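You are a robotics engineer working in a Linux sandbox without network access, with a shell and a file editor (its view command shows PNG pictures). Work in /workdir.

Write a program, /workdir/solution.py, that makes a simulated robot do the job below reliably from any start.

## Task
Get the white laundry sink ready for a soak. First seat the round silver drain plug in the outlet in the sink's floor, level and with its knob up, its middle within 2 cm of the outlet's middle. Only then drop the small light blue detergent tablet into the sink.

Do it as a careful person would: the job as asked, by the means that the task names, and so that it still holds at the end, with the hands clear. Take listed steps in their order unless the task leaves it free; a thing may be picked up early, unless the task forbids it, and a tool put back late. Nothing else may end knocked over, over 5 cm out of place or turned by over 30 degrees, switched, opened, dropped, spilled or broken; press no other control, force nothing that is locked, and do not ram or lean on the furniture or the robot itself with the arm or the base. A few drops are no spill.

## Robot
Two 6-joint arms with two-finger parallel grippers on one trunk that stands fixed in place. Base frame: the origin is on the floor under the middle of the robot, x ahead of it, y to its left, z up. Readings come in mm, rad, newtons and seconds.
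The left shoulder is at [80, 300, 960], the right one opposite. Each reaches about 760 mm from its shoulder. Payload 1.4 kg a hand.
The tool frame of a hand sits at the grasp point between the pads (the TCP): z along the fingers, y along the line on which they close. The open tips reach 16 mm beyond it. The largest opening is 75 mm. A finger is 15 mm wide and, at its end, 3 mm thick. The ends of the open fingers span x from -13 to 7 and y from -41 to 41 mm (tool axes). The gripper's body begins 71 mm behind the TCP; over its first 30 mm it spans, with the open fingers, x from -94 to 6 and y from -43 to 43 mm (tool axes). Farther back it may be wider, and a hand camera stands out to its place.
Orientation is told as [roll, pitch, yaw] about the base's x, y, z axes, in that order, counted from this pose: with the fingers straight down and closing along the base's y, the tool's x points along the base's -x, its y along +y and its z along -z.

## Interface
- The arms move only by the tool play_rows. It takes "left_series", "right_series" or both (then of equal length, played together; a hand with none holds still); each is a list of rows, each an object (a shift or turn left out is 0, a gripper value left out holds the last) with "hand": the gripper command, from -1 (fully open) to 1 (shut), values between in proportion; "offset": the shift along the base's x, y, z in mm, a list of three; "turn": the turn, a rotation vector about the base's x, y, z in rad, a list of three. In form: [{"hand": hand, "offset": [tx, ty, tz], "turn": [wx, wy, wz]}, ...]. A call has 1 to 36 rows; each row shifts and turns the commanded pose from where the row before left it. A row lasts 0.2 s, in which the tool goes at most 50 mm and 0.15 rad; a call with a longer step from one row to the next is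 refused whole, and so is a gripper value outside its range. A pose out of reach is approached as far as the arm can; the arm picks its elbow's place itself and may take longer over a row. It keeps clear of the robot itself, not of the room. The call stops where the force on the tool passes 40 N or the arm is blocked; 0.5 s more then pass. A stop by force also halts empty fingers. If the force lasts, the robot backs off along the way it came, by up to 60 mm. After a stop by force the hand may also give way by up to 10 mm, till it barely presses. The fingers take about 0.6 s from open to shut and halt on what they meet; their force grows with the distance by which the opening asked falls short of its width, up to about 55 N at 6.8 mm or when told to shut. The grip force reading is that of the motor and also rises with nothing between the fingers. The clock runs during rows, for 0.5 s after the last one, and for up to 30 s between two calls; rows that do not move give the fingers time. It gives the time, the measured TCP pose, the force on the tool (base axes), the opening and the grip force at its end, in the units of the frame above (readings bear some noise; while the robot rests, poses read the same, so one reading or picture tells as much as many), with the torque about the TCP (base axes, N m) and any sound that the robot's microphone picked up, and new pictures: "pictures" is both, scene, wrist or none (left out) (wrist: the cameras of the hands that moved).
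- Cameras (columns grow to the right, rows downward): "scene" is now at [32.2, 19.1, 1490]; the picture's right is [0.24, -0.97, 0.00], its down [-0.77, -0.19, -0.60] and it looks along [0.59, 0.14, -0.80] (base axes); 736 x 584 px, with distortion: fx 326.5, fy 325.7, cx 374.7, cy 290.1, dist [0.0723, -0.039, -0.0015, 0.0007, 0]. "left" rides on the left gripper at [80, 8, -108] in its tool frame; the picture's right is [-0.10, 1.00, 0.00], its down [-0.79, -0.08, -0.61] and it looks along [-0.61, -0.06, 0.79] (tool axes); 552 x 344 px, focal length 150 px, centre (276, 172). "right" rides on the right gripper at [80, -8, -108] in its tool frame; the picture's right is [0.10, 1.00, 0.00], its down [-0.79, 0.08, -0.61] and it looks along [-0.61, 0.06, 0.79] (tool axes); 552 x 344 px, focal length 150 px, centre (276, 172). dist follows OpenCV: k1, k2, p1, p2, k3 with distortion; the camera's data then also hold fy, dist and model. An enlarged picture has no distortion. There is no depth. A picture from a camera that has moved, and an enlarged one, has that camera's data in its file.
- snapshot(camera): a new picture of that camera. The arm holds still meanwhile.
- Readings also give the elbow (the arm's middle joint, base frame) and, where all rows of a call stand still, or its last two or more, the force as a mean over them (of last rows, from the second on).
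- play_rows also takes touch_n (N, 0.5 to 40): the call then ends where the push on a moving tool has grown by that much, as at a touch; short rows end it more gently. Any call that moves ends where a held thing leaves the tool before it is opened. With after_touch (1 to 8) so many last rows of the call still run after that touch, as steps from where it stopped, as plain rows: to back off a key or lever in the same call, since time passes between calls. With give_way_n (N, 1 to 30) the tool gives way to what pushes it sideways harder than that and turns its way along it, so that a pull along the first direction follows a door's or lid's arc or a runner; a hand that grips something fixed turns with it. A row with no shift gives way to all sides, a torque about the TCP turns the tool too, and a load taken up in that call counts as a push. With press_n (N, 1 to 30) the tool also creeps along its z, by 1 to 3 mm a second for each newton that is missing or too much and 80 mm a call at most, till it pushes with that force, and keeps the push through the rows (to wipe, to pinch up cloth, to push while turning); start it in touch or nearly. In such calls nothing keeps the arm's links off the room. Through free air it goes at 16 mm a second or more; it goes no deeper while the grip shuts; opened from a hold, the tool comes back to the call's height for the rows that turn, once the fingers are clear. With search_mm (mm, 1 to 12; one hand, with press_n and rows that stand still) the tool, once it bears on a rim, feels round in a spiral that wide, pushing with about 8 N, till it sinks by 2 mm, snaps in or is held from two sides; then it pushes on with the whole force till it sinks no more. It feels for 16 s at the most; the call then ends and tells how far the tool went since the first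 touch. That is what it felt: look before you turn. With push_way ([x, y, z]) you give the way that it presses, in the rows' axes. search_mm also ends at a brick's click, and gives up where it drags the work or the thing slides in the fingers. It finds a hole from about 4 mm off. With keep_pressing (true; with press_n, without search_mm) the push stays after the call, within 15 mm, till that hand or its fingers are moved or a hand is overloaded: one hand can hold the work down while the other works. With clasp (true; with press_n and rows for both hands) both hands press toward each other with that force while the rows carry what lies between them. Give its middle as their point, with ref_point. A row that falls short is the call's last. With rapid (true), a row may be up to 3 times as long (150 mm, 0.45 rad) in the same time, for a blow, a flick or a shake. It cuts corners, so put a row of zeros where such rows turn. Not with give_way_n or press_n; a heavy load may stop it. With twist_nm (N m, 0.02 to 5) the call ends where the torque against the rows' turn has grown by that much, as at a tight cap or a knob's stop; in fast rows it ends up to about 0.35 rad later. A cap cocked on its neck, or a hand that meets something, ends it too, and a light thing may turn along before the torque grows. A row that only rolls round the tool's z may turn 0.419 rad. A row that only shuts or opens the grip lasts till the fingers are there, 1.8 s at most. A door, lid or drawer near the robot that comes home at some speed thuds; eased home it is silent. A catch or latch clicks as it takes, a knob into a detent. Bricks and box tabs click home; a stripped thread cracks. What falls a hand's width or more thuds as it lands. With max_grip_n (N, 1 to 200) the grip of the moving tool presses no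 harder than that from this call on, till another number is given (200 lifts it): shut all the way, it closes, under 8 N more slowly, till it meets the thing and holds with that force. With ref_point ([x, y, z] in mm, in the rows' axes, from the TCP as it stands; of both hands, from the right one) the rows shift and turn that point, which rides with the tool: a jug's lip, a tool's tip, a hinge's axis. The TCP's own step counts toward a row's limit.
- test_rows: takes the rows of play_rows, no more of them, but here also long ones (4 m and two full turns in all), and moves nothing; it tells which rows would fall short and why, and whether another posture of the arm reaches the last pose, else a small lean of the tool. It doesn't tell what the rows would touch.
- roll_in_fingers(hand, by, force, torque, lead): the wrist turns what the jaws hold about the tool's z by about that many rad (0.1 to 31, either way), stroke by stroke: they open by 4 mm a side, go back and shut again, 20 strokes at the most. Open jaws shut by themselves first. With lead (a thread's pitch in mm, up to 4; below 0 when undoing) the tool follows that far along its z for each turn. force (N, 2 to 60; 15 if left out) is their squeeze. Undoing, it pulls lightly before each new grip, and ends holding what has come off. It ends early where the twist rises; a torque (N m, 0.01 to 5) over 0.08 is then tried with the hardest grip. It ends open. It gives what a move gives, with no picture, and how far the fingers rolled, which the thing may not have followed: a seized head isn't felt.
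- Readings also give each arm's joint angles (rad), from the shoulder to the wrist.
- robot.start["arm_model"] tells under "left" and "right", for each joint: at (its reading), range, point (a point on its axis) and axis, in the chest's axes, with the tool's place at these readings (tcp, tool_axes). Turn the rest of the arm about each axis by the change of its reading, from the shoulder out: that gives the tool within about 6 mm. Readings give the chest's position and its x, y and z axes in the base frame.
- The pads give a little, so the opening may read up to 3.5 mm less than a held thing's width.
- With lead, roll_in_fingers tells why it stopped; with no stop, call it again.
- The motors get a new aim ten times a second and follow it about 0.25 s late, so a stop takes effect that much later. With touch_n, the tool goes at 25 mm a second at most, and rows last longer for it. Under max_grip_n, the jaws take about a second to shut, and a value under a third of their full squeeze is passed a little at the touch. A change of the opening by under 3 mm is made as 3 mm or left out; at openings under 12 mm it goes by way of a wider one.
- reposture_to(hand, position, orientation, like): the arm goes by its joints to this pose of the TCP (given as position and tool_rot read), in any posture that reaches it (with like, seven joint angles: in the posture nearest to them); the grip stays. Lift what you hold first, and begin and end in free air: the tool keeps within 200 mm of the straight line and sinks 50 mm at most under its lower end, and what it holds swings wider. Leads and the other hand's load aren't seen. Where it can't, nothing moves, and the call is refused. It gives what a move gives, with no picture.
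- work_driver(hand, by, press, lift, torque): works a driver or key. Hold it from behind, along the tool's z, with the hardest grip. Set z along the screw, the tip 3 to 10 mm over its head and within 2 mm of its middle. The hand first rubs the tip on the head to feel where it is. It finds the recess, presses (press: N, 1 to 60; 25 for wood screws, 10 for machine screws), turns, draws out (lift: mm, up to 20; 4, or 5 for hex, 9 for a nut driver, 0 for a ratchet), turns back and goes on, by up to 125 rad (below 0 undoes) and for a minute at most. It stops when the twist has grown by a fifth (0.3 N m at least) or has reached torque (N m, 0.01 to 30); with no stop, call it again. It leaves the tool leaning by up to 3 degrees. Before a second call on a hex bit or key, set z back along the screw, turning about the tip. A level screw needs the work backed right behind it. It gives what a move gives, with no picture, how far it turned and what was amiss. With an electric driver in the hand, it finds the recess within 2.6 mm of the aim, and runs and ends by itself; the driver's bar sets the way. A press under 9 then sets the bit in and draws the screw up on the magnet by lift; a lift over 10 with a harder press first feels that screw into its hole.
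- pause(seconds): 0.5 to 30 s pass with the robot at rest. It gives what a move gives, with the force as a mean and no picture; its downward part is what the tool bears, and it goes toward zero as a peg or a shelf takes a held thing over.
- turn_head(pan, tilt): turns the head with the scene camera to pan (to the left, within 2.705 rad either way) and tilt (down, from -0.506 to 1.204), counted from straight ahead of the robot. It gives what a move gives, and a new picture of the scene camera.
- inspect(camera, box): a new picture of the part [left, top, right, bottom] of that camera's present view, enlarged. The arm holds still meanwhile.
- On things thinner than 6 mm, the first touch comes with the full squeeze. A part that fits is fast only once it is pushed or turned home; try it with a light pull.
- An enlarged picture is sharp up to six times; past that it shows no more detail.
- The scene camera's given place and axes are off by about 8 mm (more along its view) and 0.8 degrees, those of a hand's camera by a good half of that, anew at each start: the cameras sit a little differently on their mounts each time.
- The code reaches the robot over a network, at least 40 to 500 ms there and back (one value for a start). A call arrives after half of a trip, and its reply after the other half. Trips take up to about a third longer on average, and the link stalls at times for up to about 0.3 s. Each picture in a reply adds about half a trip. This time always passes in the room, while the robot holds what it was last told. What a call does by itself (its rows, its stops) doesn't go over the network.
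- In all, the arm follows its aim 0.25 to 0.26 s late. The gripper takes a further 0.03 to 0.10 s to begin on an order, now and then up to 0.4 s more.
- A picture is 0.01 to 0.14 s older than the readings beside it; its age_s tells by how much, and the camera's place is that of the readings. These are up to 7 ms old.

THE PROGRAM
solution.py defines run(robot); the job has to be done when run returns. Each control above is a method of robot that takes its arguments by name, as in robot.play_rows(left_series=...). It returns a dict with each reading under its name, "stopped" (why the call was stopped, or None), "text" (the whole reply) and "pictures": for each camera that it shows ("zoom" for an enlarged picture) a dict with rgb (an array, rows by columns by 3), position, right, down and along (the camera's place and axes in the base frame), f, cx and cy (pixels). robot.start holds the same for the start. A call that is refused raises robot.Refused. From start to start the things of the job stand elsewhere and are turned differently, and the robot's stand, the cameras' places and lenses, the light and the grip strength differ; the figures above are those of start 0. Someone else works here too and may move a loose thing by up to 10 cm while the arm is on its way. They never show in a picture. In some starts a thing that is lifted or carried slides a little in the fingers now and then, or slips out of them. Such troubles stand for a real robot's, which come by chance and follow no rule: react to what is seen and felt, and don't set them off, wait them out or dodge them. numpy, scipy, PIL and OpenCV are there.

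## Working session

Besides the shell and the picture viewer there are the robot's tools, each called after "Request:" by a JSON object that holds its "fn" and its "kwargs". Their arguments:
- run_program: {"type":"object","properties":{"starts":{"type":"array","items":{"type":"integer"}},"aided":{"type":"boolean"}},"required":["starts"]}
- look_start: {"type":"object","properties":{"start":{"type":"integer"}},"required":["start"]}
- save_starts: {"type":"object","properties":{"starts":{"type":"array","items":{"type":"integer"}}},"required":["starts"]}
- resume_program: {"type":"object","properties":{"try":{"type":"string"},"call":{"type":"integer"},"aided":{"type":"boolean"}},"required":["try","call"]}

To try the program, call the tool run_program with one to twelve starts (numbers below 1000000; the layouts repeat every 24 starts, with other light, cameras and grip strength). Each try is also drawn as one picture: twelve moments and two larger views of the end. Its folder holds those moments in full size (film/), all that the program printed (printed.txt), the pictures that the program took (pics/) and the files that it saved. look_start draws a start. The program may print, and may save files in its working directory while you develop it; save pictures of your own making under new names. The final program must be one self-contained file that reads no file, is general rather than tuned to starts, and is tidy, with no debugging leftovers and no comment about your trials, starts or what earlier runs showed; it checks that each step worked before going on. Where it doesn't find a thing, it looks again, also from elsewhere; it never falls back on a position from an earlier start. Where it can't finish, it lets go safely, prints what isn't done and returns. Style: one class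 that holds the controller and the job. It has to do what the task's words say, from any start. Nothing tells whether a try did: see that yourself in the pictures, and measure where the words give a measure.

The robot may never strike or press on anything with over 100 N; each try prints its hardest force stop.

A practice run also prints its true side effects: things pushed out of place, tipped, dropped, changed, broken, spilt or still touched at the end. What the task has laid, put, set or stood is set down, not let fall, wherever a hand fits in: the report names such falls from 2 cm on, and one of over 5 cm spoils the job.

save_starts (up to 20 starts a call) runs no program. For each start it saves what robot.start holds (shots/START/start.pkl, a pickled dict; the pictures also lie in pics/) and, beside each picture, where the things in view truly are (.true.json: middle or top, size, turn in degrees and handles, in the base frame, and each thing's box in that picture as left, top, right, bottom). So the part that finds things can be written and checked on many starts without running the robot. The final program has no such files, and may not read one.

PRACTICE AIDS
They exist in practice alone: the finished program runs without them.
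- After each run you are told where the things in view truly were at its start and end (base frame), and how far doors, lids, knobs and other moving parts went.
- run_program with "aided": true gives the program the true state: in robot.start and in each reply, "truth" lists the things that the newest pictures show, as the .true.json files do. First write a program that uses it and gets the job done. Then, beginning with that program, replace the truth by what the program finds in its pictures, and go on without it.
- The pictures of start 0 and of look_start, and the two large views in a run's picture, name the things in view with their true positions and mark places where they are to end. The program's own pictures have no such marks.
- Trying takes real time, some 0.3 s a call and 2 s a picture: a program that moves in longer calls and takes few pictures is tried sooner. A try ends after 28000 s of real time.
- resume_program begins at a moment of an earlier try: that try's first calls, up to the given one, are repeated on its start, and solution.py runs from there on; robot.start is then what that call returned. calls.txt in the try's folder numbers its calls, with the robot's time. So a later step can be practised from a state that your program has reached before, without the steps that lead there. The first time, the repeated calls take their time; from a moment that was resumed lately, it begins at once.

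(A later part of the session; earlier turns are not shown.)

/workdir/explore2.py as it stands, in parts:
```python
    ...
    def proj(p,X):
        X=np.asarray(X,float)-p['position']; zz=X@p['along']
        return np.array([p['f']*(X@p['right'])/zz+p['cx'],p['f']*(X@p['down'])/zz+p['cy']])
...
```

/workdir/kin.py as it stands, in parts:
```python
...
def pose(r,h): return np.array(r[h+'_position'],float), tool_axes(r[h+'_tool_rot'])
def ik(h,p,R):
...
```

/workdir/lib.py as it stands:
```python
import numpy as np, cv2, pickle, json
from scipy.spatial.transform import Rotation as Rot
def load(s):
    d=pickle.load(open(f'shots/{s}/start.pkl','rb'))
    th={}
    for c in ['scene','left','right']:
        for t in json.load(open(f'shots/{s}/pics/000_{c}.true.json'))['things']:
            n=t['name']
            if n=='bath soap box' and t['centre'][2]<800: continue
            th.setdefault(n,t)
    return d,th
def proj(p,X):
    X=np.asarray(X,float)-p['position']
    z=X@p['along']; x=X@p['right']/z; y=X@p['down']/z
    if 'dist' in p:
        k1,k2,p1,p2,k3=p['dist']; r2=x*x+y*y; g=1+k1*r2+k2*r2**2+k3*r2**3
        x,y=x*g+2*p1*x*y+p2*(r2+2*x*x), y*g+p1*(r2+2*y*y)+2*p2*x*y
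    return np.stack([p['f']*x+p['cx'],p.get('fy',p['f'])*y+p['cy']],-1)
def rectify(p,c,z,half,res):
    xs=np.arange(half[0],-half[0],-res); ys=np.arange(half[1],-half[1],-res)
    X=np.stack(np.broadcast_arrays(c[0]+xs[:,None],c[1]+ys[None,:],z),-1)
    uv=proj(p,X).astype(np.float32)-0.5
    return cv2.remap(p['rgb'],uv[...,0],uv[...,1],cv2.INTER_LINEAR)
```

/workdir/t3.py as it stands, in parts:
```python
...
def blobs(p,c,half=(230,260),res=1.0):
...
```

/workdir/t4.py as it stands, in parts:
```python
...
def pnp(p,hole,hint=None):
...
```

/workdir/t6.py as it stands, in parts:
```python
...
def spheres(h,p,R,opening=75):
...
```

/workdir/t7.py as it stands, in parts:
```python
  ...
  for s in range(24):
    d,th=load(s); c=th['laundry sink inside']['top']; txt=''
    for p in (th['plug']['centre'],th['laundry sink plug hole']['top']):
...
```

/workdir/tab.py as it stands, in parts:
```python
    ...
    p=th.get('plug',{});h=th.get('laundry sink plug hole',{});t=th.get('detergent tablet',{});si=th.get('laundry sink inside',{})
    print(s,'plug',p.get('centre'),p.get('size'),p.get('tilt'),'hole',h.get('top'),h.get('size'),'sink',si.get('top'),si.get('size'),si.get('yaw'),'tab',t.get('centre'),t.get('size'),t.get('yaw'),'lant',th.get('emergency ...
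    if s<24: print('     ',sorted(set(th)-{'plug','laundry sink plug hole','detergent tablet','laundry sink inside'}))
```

View /workdir/pics/a.png

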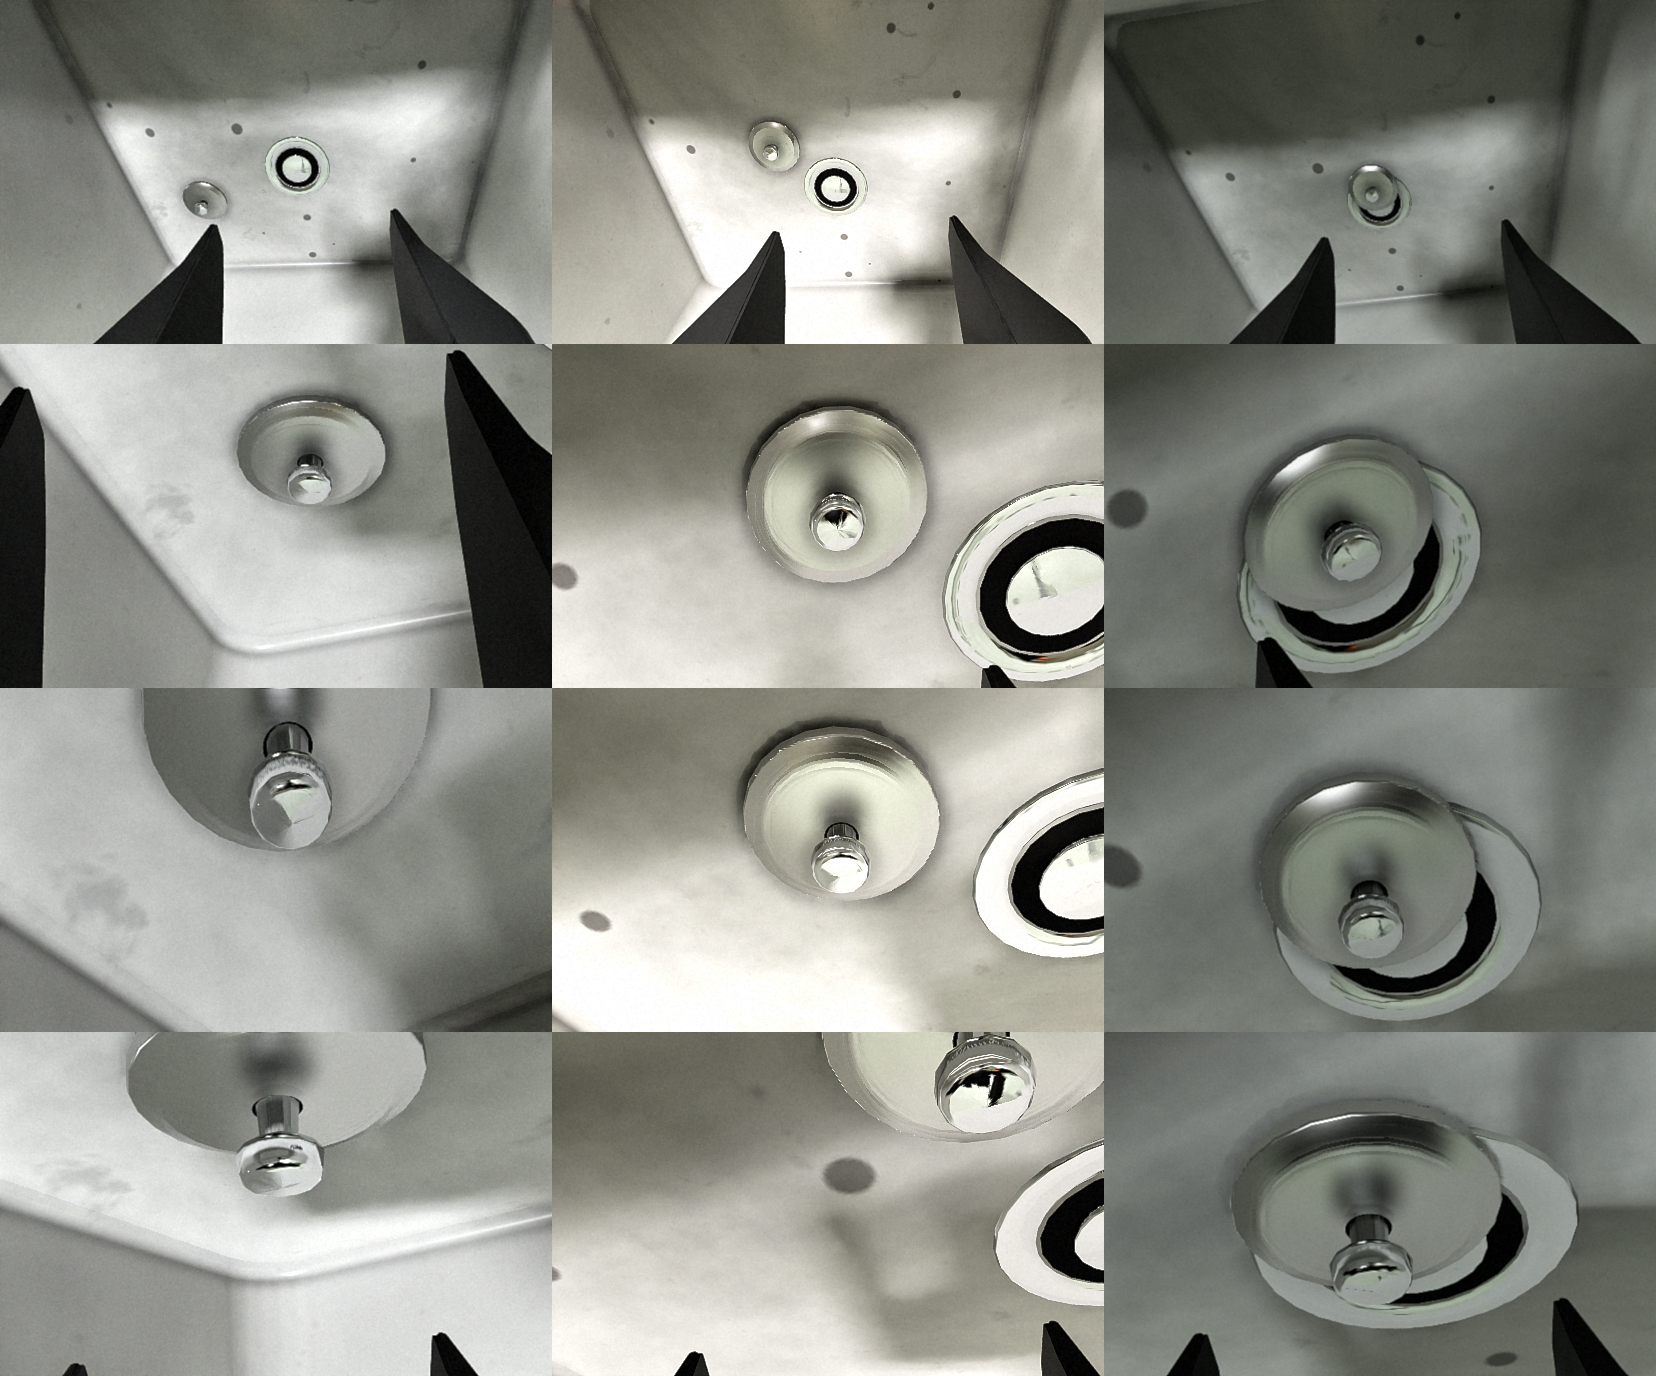

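```bash
cd /workdir; cat > t2.py <<'E'
from t6 import *
np.set_printoptions(precision=1,suppress=True,linewidth=150)
rows=[]
for run in ('005_start10','005_start11','005_start9'):
    L=dict(pickle.load(open(f'runs/{run}/log.pkl','rb')))
    rows.append([L['r']['pictures']['right']['rgb']]+[L[k]['pictures']['zoom']['rgb'] for k in ('r2_t','r_tips')])
    if run=='005_start9': continue
    for k in ['c','d','e']+[f's{i}' for i in range(20)]:
        qc=ik('left',*L[k]['cmd']); qm=ik('left',*pose(L[k],'left'))
        print(k,'lag mrad',(qc-qm)*1000,'pos',np.array(L[k]['left_position'])-L['e']['cmd'][0],'cmd',L[k]['cmd'][0]-L['e']['cmd'][0])
m=np.vstack([np.hstack([r[i] for r in rows]) for i in range(3)])
cv2.imwrite('pics/a.png',m[...,::-1])
L=dict(pickle.load(open('runs/005_start10/log.pkl','rb')))
p=L['c_s']['pictures']['zoom']; im=np.ascontiguousarray((255*(p['rgb']/255.)**.5).astype(np.uint8)); tp,R=pose(L['c'],'left')
from t3 import blobs
ring=blobs(L['floor']['pictures']['zoom'],(545,150))[1]; print(ring)
off=np.r_[(np.array(ring[:2])-[575,150])*.7,0]
for c,r in spheres('left',tp+off,R):
    u=proj(p,c); cv2.circle(im,(int(u[0]),int(u[1])),int(r*p['f']/((c-p['position'])@p['along'])),(255,0,0),1)
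cv2.imwrite('pics/b.png',im[...,::-1])
E
python3 t2.py
```

```text
c lag mrad [  6.8  10.1   5.9 -10.9 -10.4  11.9] pos [-8.   0.9 91.5] cmd [-8.8  4.7 85. ]
d lag mrad [  4.5  20.7 -21.5 -13.   -6.5   8.4] pos [-4.1 -0.2 28.3] cmd [ 0.  0. 25.]
e lag mrad [  4.1  16.7  -9.5 -18.1  -6.2   8.1] pos [-1.9 -1.1  4.3] cmd [0. 0. 0.]
s0 lag mrad [ 2.9 -1.4 -1.6 -7.9 -4.4  7.3] pos [-3.  -0.   3.5] cmd [0. 0. 6.]
s1 lag mrad [  2.6 -18.9   6.4  -3.3  -4.4   6.4] pos [-4.9  1.3  2.3] cmd [ 0.  0. 12.]
s2 lag mrad [  3.1 -17.1   1.2   4.   -4.8   6.7] pos [-4.7  0.9  8.7] cmd [ 0.  0. 18.]
s3 lag mrad [  2.5 -14.5  -3.2  12.8  -5.1   7. ] pos [-3.5  0.7 16. ] cmd [ 0.  0. 24.]
s4 lag mrad [  2.5   2.8 -11.1   1.5  -5.1   6.9] pos [-2.9  0.4 16.1] cmd [ 0.  0. 18.]
s5 lag mrad [ 2.4 13.7 -0.8 -3.8 -5.1  6.7] pos [ 2.7 -2.5 19.5] cmd [ 0.  0. 12.]
s6 lag mrad [ 2.2 10.7 -7.1 -7.5 -4.9  6.7] pos [-0.7 -0.6  9. ] cmd [0. 0. 6.]
s7 lag mrad [  2.3  13.5  -5.5 -11.8  -5.    6.8] pos [-0.1 -1.   4.6] cmd [0. 0. 0.]
s8 lag mrad [  3.   10.5   4.  -11.3  -4.1   5.8] pos [1.8 0.4 6.1] cmd [0. 3. 0.]
s9 lag mrad [ 3.1  5.9  0.4 -6.1 -4.8  6.6] pos [0.2 4.3 2.8] cmd [0. 6. 0.]
s10 lag mrad [ 3.8  2.6 -0.1 -6.2 -4.1  7.8] pos [-1.3  7.4  0.6] cmd [0. 9. 0.]
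s11 lag mrad [  0.9   6.5 -10.6   1.3  -2.6   4.4] pos [-1.3  6.3  0.5] cmd [0. 6. 0.]
s12 lag mrad [-1.   9.3 -5.1  2.9  0.3  1.7] pos [2.  2.5 4.3] cmd [0. 3. 0.]
s13 lag mrad [ -2.6  13.5 -11.1   7.7   4.3  -2.2] pos [ 2.5 -0.2  5.5] cmd [ 0. -0.  0.]
s14 lag mrad [-2.4  1.9 11.1 -9.9  3.9 -2.8] pos [-1.2 -0.4  3.5] cmd [-4. -0.  0.]
s15 lag mrad [-2.8 -6.   2.9 -7.8  5.3 -5.1] pos [-9.8  2.2 -3.7] cmd [-8. -0.  0.]
s16 lag mrad [ -2.5 -14.   -0.3  -4.6   5.9  -5.6] pos [-16.9   3.6  -9. ] cmd [-12.  -0.   0.]
s17 lag mrad [ -0.4  -5.2 -13.6   5.    2.9  -2.7] pos [-13.2   2.7  -6.9] cmd [-8. -0.  0.]
s18 lag mrad [ 2.   4.9 -5.6  5.9  1.2 -1.1] pos [-3.9 -1.6  1.9] cmd [-4. -0.  0.]
s19 lag mrad [  3.3  15.7 -16.2  10.6  -2.7   2.6] pos [ 0.8 -2.4  5.5] cmd [ 0. -0.  0.]
c lag mrad [-23.6  54.9 -97.4  -6.    6.9  13.8] pos [-28.3  23.8  85.8] cmd [-9.1  4.1 85. ]
d lag mrad [ -22.5   87.8 -102.3    4.     6.4   15.3] pos [-7.4 14.4 43.4] cmd [ 0.  0. 25.]
e lag mrad [ -21.9   91.3 -108.8    9.1    7.    15.8] pos [-6.4 13.5 19.5] cmd [0. 0. 0.]
s0 lag mrad [-22.8  72.8 -95.   13.8   7.5  15. ] pos [-6.  13.8 19.9] cmd [0. 0. 6.]
s1 lag mrad [-22.5  58.3 -89.5  19.8   7.4  15.4] pos [-7.4 14.2 20.3] cmd [ 0.  0. 12.]
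s2 lag mrad [-22.5  59.  -87.4  19.9   6.3  15.4] pos [-6.5 14.  27.1] cmd [ 0.  0. 18.]
s3 lag mrad [-23.1  57.5 -84.2  14.2   7.7  14.8] pos [-7.1 14.4 32.6] cmd [ 0.  0. 24.]
s4 lag mrad [-22.3  74.7 -95.1   8.    7.3  15.5] pos [-7.4 14.1 32.1] cmd [ 0.  0. 18.]
s5 lag mrad [ -22.4   92.  -105.3    7.9    7.2   15.4] pos [-5.8 13.5 32.4] cmd [ 0.  0. 12.]
s6 lag mrad [ -23.7   92.2 -114.3   12.7    7.9   14.3] pos [-7.5 14.9 24.7] cmd [0. 0. 6.]
s7 lag mrad [ -23.2   92.5 -111.    11.1    7.7   14.7] pos [-6.2 14.1 19.7] cmd [0. 0. 0.]
s8 lag mrad [ -22.    88.7 -101.1    5.     5.    15.8] pos [-5.2 16.3 19.8] cmd [0. 3. 0.]
s9 lag mrad [-22.8  86.3 -95.6   9.8   5.4  15. ] pos [-2.8 18.7 20.4] cmd [0. 6. 0.]
s10 lag mrad [-23.   81.6 -91.2   6.1   5.5  14.8] pos [-3.5 22.  18.8] cmd [0. 9. 0.]
s11 lag mrad [ -26.2   85.3 -101.6   12.7    8.    10.4] pos [-4.2 20.9 18.6] cmd [0. 6. 0.]
s12 lag mrad [ -27.4   89.3 -108.2   19.2   10.2    6.7] pos [-3.7 18.3 19.5] cmd [0. 3. 0.]
s13 lag mrad [ -29.4   92.4 -110.9   21.9   12.1    3.2] pos [-2.7 15.9 20.6] cmd [0. 0. 0.]
s14 lag mrad [-28.6  80.9 -88.    8.6  13.7   3.9] pos [-4.9 14.3 19.5] cmd [-4.  0.  0.]
s15 lag mrad [-29.9  72.  -92.6   3.1  15.    2. ] pos [-14.6  17.2  13.4] cmd [-8.  0.  0.]
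s16 lag mrad [-27.7  61.9 -96.2   7.9  15.7   4.9] pos [-22.9  17.5   7.9] cmd [-12.   0.   0.]
s17 lag mrad [ -25.6   72.2 -110.7   19.1   14.     5.7] pos [-19.   16.7  10.3] cmd [-8.  0.  0.]
s18 lag mrad [ -24.    81.6 -106.4   21.4   11.5    9.7] pos [-9.9 13.9 16.2] cmd [-4.  0.  0.]
s19 lag mrad [ -23.2   92.1 -112.8   26.3   10.5   11.1] pos [-3.9 12.8 20.3] cmd [0. 0. 0.]
[580.4051513671875, 141.85800170898438, (60.4134407043457, 60.72088623046875)]
```

View /workdir/pics/a.png

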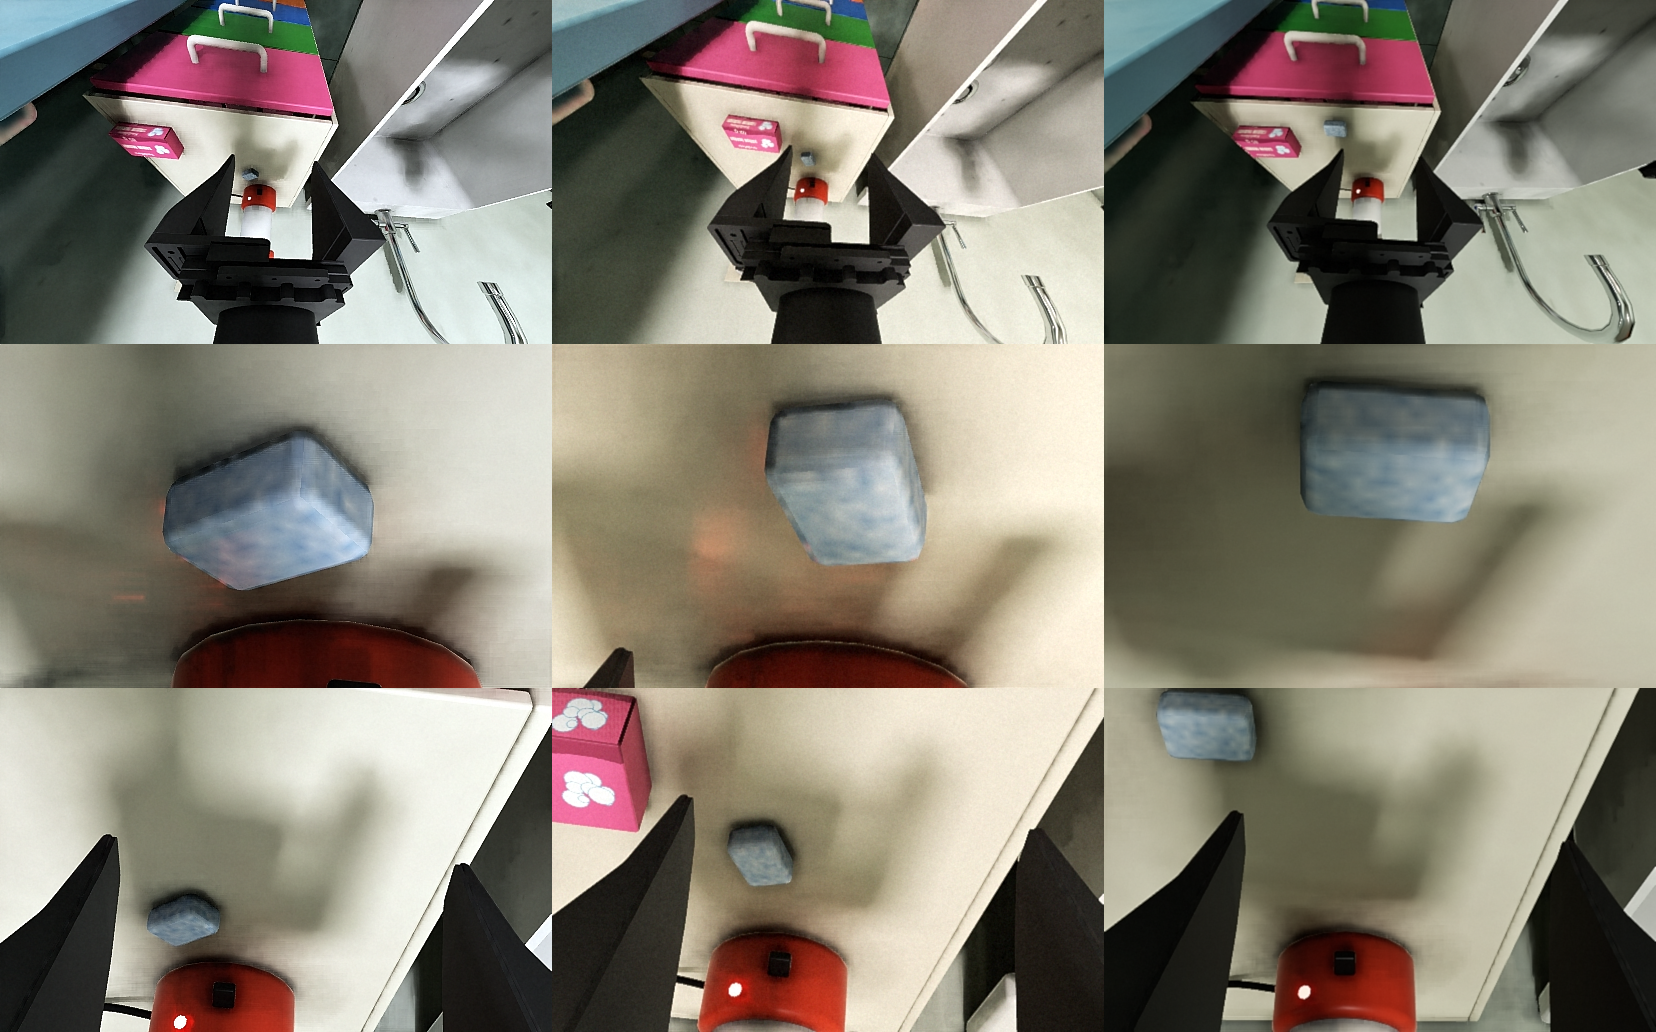

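View /workdir/pics/b.png

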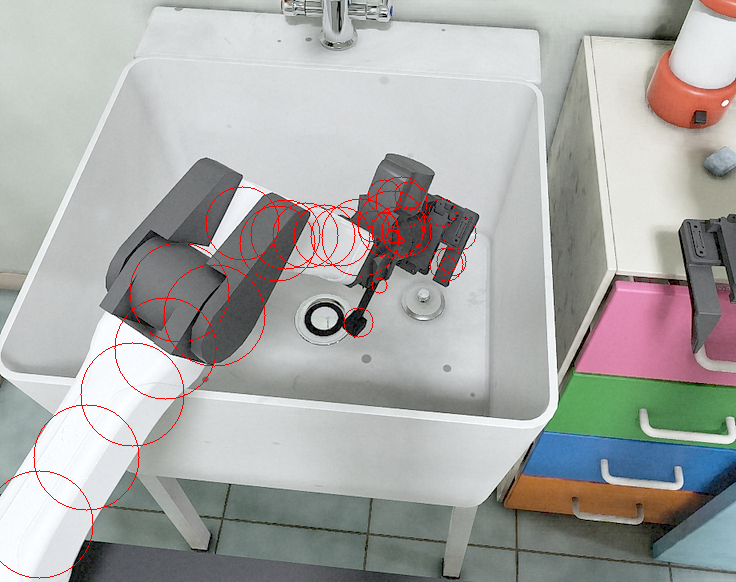

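```bash
cd /workdir; cat > t10.py <<'E'
from t4 import *
np.set_printoptions(precision=1,suppress=True,linewidth=150)
def corrected(p,x):
    Rr=Rot.from_rotvec(x[3:]).as_matrix(); return dict(p,position=p['position']+x[:3],right=Rr@p['right'],down=Rr@p['down'],along=Rr@p['along'])
data=[]
for run,keys in (('005_start10','abcdeg'),('005_start11','abcdg'),('005_start9','abcdeg')):
    L=dict(pickle.load(open(f'runs/{run}/log.pkl','rb')))
    hole=np.array([t['top'] for t in L['start']['truth'] if 'hole' in t['name']][0])
    for k in keys:
        plug=np.array([t['centre'] for t in L[k]['truth'] if t['name']=='plug'][0]); plug[2]=550
        p=L[k]['pictures']['left']; tp,R=pose(L[k],'left')
        # pre-rotate with a rough error so that matching works
        d0=np.radians({'005_start10':[3.7,-5.5,.5],'005_start11':[2,-1,-1.8],'005_start9':[0,.8,1.5]}[run]); w=R@d0
        x0=np.r_[np.cross(w,p['position']-tp),w]; p1=corrected(p,x0); o=pnp(p1,hole)
        if o is None: print(run,k,None); x=np.zeros(6)
        else: x=o[0]
        p2=corrected(p1,x); Rr=Rot.from_rotvec(x[3:])*Rot.from_rotvec(w)
        print(run,k,o and o[1:],'tool',np.degrees(R.T@Rr.as_rotvec()),'tcp',p2['position']+Rr.apply(tp-p['position'])-tp,'at',tp)
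        for n,c in(('p',plug),('o',hole)):
            data.append((run,k,n,corrected(corrected(L[k+'_'+n]['pictures']['zoom'],x0),x),c))
pickle.dump(data,open('circ.pkl','wb'))
E
python3 t10.py
cat > t11.py <<'E'
from lib import *
data=pickle.load(open('circ.pkl','rb'))
def grads(p,s):
    g=np.log(p['rgb'].astype(np.float32).mean(2)+12); g=cv2.GaussianBlur(g,(0,0),s)-cv2.GaussianBlur(g,(0,0),3*s)
    return cv2.Sobel(g,cv2.CV_32F,1,0)/8,cv2.Sobel(g,cv2.CV_32F,0,1)/8
th=np.linspace(0,2*np.pi,90,endpoint=False); U=np.c_[np.cos(th),np.sin(th),0*th]
def score(p,G,pts):
    uv=proj(p,pts).astype(np.float32)-.5; t=np.roll(uv,-1,1)-np.roll(uv,1,1); t/=np.linalg.norm(t,axis=2,keepdims=True)
    gx,gy=[cv2.remap(g,uv[...,0],uv[...,1],cv2.INTER_LINEAR) for g in G]
    return np.sqrt(np.abs(gx*t[...,1]-gy*t[...,0])+.002)-np.sqrt(np.abs(gx*t[...,0]+gy*t[...,1])+.002)
maps={'p':[],'o':[]}; ims=[]
for run,k,n,p,c in data:
    u=proj(p,c)
    if not(80<u[0]<470 and 50<u[1]<290): continue
    G=grads(p,1.0); r0,z0=(33.8,2) if n=='p' else (29,0)
    v=c-p['position']; d=np.linalg.norm(v); v/=d; a=np.cross(v,[0,0,1]); a/=np.linalg.norm(a); b=np.cross(a,v)
    g=np.stack(np.meshgrid(np.arange(-4,4.1,.33),np.arange(-4,4.1,.33),np.arange(-.04,.041,.005)*d),-1).reshape(-1,3)@np.array([a,b,v])+c
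    s=score(p,G,g[:,None]+U*r0+[0,0,z0]).mean(1); cc=g[s.argmax()]
    print(run,k,n,(np.array([a,b,v])@(cc-c)).round(1),round(d),'elev',round(np.degrees(np.arcsin(-v[2]))),s.max().round(3))
    rs=np.arange(2,48,.25); zs=np.arange(30,-8,-.25)
    m=np.array([score(p,G,cc+U[None]*rs[:,None,None]+[0,0,z]).mean(1) for z in zs]); maps[n].append(m)
out=np.hstack([np.mean(maps[n],0)/np.mean(maps[n],0).max() for n in 'po'])
im=cv2.resize(np.clip(out*255,0,255).astype(np.uint8),None,fx=4,fy=4,interpolation=cv2.INTER_NEAREST); im=cv2.applyColorMap(im,cv2.COLORMAP_INFERNO)
for z in range(-5,30,5): y=int((30-z)*16); cv2.line(im,(0,y),(1500,y),(90,90,90)); cv2.putText(im,str(z),(0,y),0,.5,(255,255,255))
for o in(0,736):
  for r in range(5,48,5): x=o+int((r-2)*16); cv2.line(im,(x,0),(x,700),(90,90,90)); cv2.putText(im,str(r),(x,14),0,.5,(255,255,255))
cv2.imwrite('pics/a.png',im)
E
python3 t11.py
```

```text
005_start10 a (8, np.float64(1.0114968702461733)) tool [ 5.8 -5.2  0.6] tcp [-1.8 12.  -2.6] at [434.8 210.1 881.6]
005_start10 b (8, np.float64(2.224922330941949)) tool [ 4.  -3.8 -0. ] tcp [-1.2 -1.3  5. ] at [463.1  58.5 723.8]
005_start10 c None
005_start10 c None tool [ 3.7 -5.5  0.5] tcp [-0.6  0.6  0.2] at [603.2   6.6 699.5]
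005_start10 d None
005_start10 d None tool [ 3.7 -5.5  0.5] tcp [-0.6  0.6  0.2] at [607.1   5.5 636.3]
005_start10 e None
005_start10 e None tool [ 3.7 -5.5  0.5] tcp [-0.6  0.6  0.2] at [609.3   4.6 612.3]
005_start10 g (9, np.float64(1.3366778049634582)) tool [ 5.1 -5.1  0.7] tcp [-1.3  5.8  3.4] at [463.7 179.8 753.7]
005_start11 a (8, np.float64(0.6294966406941123)) tool [ 3.4 -0.9 -1.7] tcp [-2.8 10.8 -2.1] at [484.6 211.4 883.4]
005_start11 b (8, np.float64(1.1162516808565586)) tool [ 1.8 -1.3 -2.3] tcp [2.9 0.6 7.8] at [513.6  71.2 744.5]
005_start11 c (6, np.float64(0.34811957294268686)) tool [ 1.8 -0.3 -1.8] tcp [-9.2  5.9 -0.3] at [523.6 102.9 693.8]
005_start11 d (6, np.float64(0.5289276406185841)) tool [ 1.7 -0.6 -1.8] tcp [-6.5  5.3  2.3] at [544.5  93.5 651.4]
005_start11 g (9, np.float64(1.1173019384375198)) tool [ 2.9 -0.7 -1.6] tcp [-3.2  6.2  0.8] at [511.3 193.2 779.1]
005_start9 a (8, np.float64(1.0464109573655989)) tool [-0.1  1.   1.9] tcp [-2.4 12.7 -4.9] at [434.  210.4 881.2]
005_start9 b (6, np.float64(1.0645354801735383)) tool [-1.5  2.1  1.4] tcp [-0.7  9.4 -0.4] at [465.5  59.1 725.2]
005_start9 c (6, np.float64(0.642147337075556)) tool [-0.8  1.9  1.6] tcp [-4.4  4.6 -6.6] at [528.  152.2 685.5]
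005_start9 d (6, np.float64(0.8419293414913694)) tool [-0.7  1.8  1.7] tcp [-4.3  4.4 -5.9] at [539.2 149.1 636.5]
005_start9 e (6, np.float64(1.4670992827368712)) tool [-0.6  1.8  1.7] tcp [-4.2  4.9 -5.5] at [538.5 149.  611. ]
005_start9 g (8, np.float64(1.2504813014060348)) tool [-0.2  1.4  2.2] tcp [-3.   9.4 -2.7] at [460.3 179.6 753.3]
005_start10 a p [-0.4  0.6 -2.8] 563 elev 49 0.143
005_start10 a o [ -1.7  -0.4 -17.3] 494 elev 60 0.444
005_start10 b p [-0.   0.3  1.9] 379 elev 47 0.186
005_start10 b o [ -0.   -0.  -13.7] 342 elev 54 0.444
005_start10 c p [ 0.6 -4.   8.6] 216 elev 45 0.037
005_start10 d p [ 0.9 -3.3  1.7] 175 elev 32 0.017
005_start10 e p [ 2.9 -1.7 -5.6] 161 elev 25 0.013
005_start10 g p [-0.4  1.3 -2.2] 445 elev 42 0.117
005_start10 g o [ -1.7   0.3 -14.7] 368 elev 54 0.451
005_start11 a p [-2. -1.  0.] 492 elev 62 0.164
005_start11 a o [ -1.   -0.4 -20. ] 499 elev 61 0.465
005_start11 b p [0.6 3.9 9.9] 330 elev 66 0.062
005_start11 b o [ 3.9  3.9 -5.4] 361 elev 57 0.135
005_start11 c p [-0.7 -2.7  0. ] 267 elev 49 0.131
005_start11 c o [ -1.   -3.  -11.8] 296 elev 43 0.441
005_start11 d p [-1.   0.9  0. ] 220 elev 45 0.138
005_start11 d o [ -0.   -0.  -10.1] 252 elev 38 0.427
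005_start11 g p [-3.  -0.4  1.8] 357 elev 66 0.135
005_start11 g o [ -1.   -0.4 -15.7] 393 elev 56 0.481
005_start9 a p [-2.   1.   4.9] 486 elev 64 0.149
005_start9 a o [ -1.4  -0.  -14.9] 495 elev 61 0.245
005_start9 b p [-0.4  1.3  4.9] 327 elev 59 0.157
005_start9 b o [ -0.   -0.4 -13.6] 341 elev 55 0.221
005_start9 c p [-0.4  1.9  2.4] 241 elev 52 0.153
005_start9 c o [  0.3   0.3 -10.2] 255 elev 48 0.234
005_start9 d p [-0.4  1.9  2. ] 196 elev 45 0.143
005_start9 d o [ 0.3 -0.  -8.5] 212 elev 41 0.202
005_start9 e p [-0.4  1.9  1.8] 180 elev 39 0.132
005_start9 e o [-0.   0.3 -7.9] 197 elev 35 0.138
005_start9 g p [-2.   1.3  5.4] 357 elev 58 0.149
005_start9 g o [ -1.   -0.4 -14.8] 369 elev 55 0.245
```

View /workdir/pics/a.png

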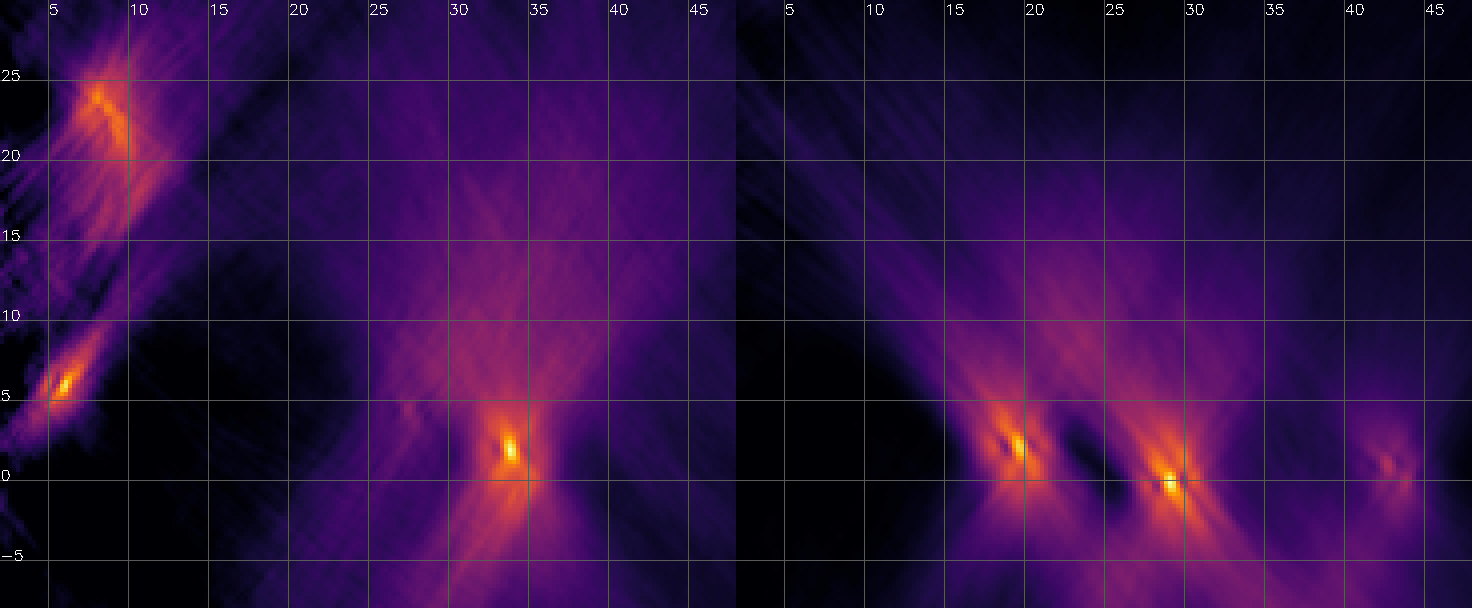

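```bash
cd /workdir; cat > t12.py <<'E'
from lib import *
from kin import *
from scipy.optimize import least_squares
acc=[]
for s in range(40):
    d,th=load(s); c=th['laundry sink inside']['top']
    if d['head pan, tilt'][0]<0.06:
        a=rectify(d['pictures']['scene'],(c[0]-200,c[1]-800),10,(400,500),2.0).astype(float); a[a.sum(2)==0]=np.nan; acc.append(a)
im=np.nan_to_num(np.nanmedian(acc,0)).astype(np.uint8); im=cv2.resize(im,None,fx=2,fy=2)
for dx in range(-500,200,100):
    y=int(400-200-dx); cv2.line(im,(0,y),(1120,y),(255,255,0),1); cv2.putText(im,str(dx),(0,y),0,.5,(255,0,0))
for dy in range(-1300,-300,100):
    x=int(500-800-dy); cv2.line(im,(x,0),(x,800),(255,255,0),1); cv2.putText(im,str(dy),(x,12),0,.5,(255,0,0))
cv2.imwrite('pics/a.png',im[...,::-1])
# fingertips in the plain start pictures
out=[]
for s in range(40):
    d,th=load(s); p=d['pictures']['left']; tp,R=pose(d,'left'); big=cv2.resize(p['rgb'],None,fx=4,fy=4,interpolation=cv2.INTER_CUBIC).max(2)
    row=[]
    for sg in(-1,1):
        u=(proj(p,tp+R@[0,sg*39,16])*4).astype(int); x0,y0=u[0]-56,u[1]-56
        w=big[y0:y0+160,x0:x0+112]; m=(w<0.5*(np.percentile(w,70)+w.min())).astype(np.uint8)
        n,lab=cv2.connectedComponents(m); k=np.bincount(lab[-1][lab[-1]>0]).argmax(); ys,xs=np.nonzero(lab==k); top=ys<ys.min()+4
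        row+=[(x0+xs[top].mean()+.5)/4,(y0+ys.min())/4]
    out.append(row)
out=np.array(out); m=np.median(out,0); print(m,out.std(0))
f=least_squares(lambda x:np.r_[proj(p,tp+R@[x[0],-x[1],16]),proj(p,tp+R@[x[0],x[1],16])]-m,[0,39]); print(f.x,f.fun)
f=least_squares(lambda x:np.r_[proj(p,tp+R@[x[0],-38.8,x[1]]),proj(p,tp+R@[x[0],38.8,x[1]])]-m,[0,16]); print(f.x,f.fun)
E
python3 t12.py 2>/dev/null
```

```text
[236.07530228 154.875      317.10416667 150.75      ] [4.98858888 3.50098201 3.86764299 4.15687965]
[ 7.40916249 38.53980295] [-0.66080281  1.47295565 -0.84217529 -1.25293498]
[ 6.68091057 17.29981914] [-0.43987224  1.42543065 -0.90532385 -1.27733913]
```

View /workdir/pics/a.png

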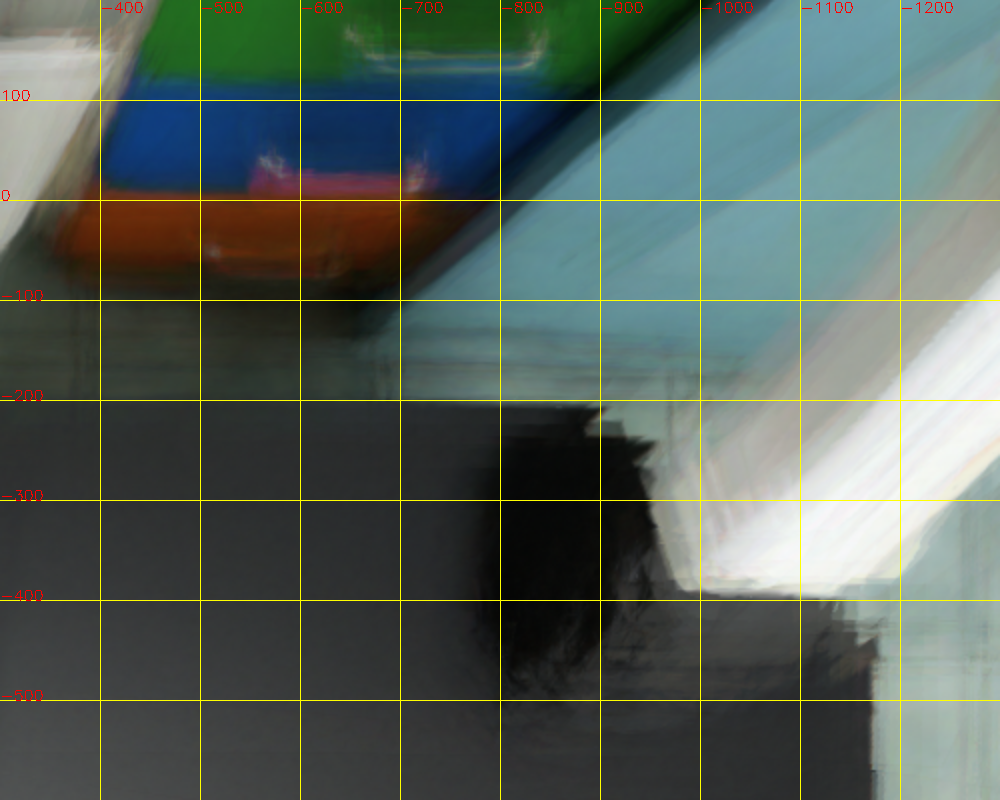

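```bash
cd /workdir; ls; ls runs; cat lib.py; cat kin.py
```

```text
circ.pkl
explore1.py
explore2.py
kin.py
lib.py
mont.py
pics
runs
shots
solution.py
start0
t1.py
t10.py
t11.py
t12.py
t2.py
t3.py
t4.py
t5.py
t6.py
t7.py
t8.py
t9.py
tab.py
003_start0
004_start0
004_start24
005_start10
005_start11
005_start9
import numpy as np, cv2, pickle, json
from scipy.spatial.transform import Rotation as Rot
def load(s):
    d=pickle.load(open(f'shots/{s}/start.pkl','rb'))
    th={}
    for c in ['scene','left','right']:
        for t in json.load(open(f'shots/{s}/pics/000_{c}.true.json'))['things']:
            n=t['name']
            if n=='bath soap box' and t['centre'][2]<800: continue
            th.setdefault(n,t)
    return d,th
def proj(p,X):
    X=np.asarray(X,float)-p['position']
    z=X@p['along']; x=X@p['right']/z; y=X@p['down']/z
    if 'dist' in p:
        k1,k2,p1,p2,k3=p['dist']; r2=x*x+y*y; g=1+k1*r2+k2*r2**2+k3*r2**3
        x,y=x*g+2*p1*x*y+p2*(r2+2*x*x), y*g+p1*(r2+2*y*y)+2*p2*x*y
    return np.stack([p['f']*x+p['cx'],p.get('fy',p['f'])*y+p['cy']],-1)
def rectify(p,c,z,half,res):
    xs=np.arange(half[0],-half[0],-res); ys=np.arange(half[1],-half[1],-res)
    X=np.stack(np.broadcast_arrays(c[0]+xs[:,None],c[1]+ys[None,:],z),-1)
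    uv=proj(p,X).astype(np.float32)-0.5
    return cv2.remap(p['rgb'],uv[...,0],uv[...,1],cv2.INTER_LINEAR)
import numpy as np
from scipy.spatial.transform import Rotation as Rot
DOWN=np.diag([-1.,1.,-1.])
def tool_axes(rpy): return Rot.from_euler('xyz',rpy).as_matrix()@DOWN
def ori(yaw,tilt,side=0.): return Rot.from_euler('xyz',[side,-tilt,yaw]).as_matrix()@DOWN
def pose(r,h): return np.array(r[h+'_position'],float), tool_axes(r[h+'_tool_rot'])
def ik(h,p,R):
    base=np.array([60.,300. if h=='left' else -300.,960.])
    W=p+R@np.array([-44.,0,-166.7])-base
    az=np.arctan2(W[1],W[0]); er=np.array([np.cos(az),np.sin(az),0]); en=np.array([-np.sin(az),np.cos(az),0])
    z=R[:,2]; pitch=np.arctan2(z@er,z[2])%(2*np.pi); q5=np.arcsin(z@en)
    r=W@er-20-73.8*np.sin(pitch); hh=W[2]-73.8*np.cos(pitch)
    d=np.hypot(r,hh); a,b=264.,252.3
    c=(d*d-a*a-b*b)/(2*a*b)
    if c>1: return None
    e=np.arccos(c); q2=np.arctan2(r,hh)-np.arctan2(b*np.sin(e),a+b*np.cos(e)); q3=e+.240
    x5=np.cos(pitch)*er-np.sin(pitch)*np.array([0,0,1.])
    q6=np.arctan2(np.cross(x5,R[:,0])@z,x5@R[:,0])
    return np.array([az,q2,q3,pitch-q2-q3,q5,q6])
def move(robot,h,p0,R0,p1,R1,step=25,**kw):
    dv=p1-p0; w=Rot.from_matrix(R1@R0.T).as_rotvec()
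    n=max(1,int(np.ceil(max(np.linalg.norm(dv)/step,np.linalg.norm(w)/.1))))
    return robot.play_rows(**{h+'_series':[{'offset':(dv/n).tolist(),'turn':(w/n).tolist()}]*n+[{}]},**kw)
```

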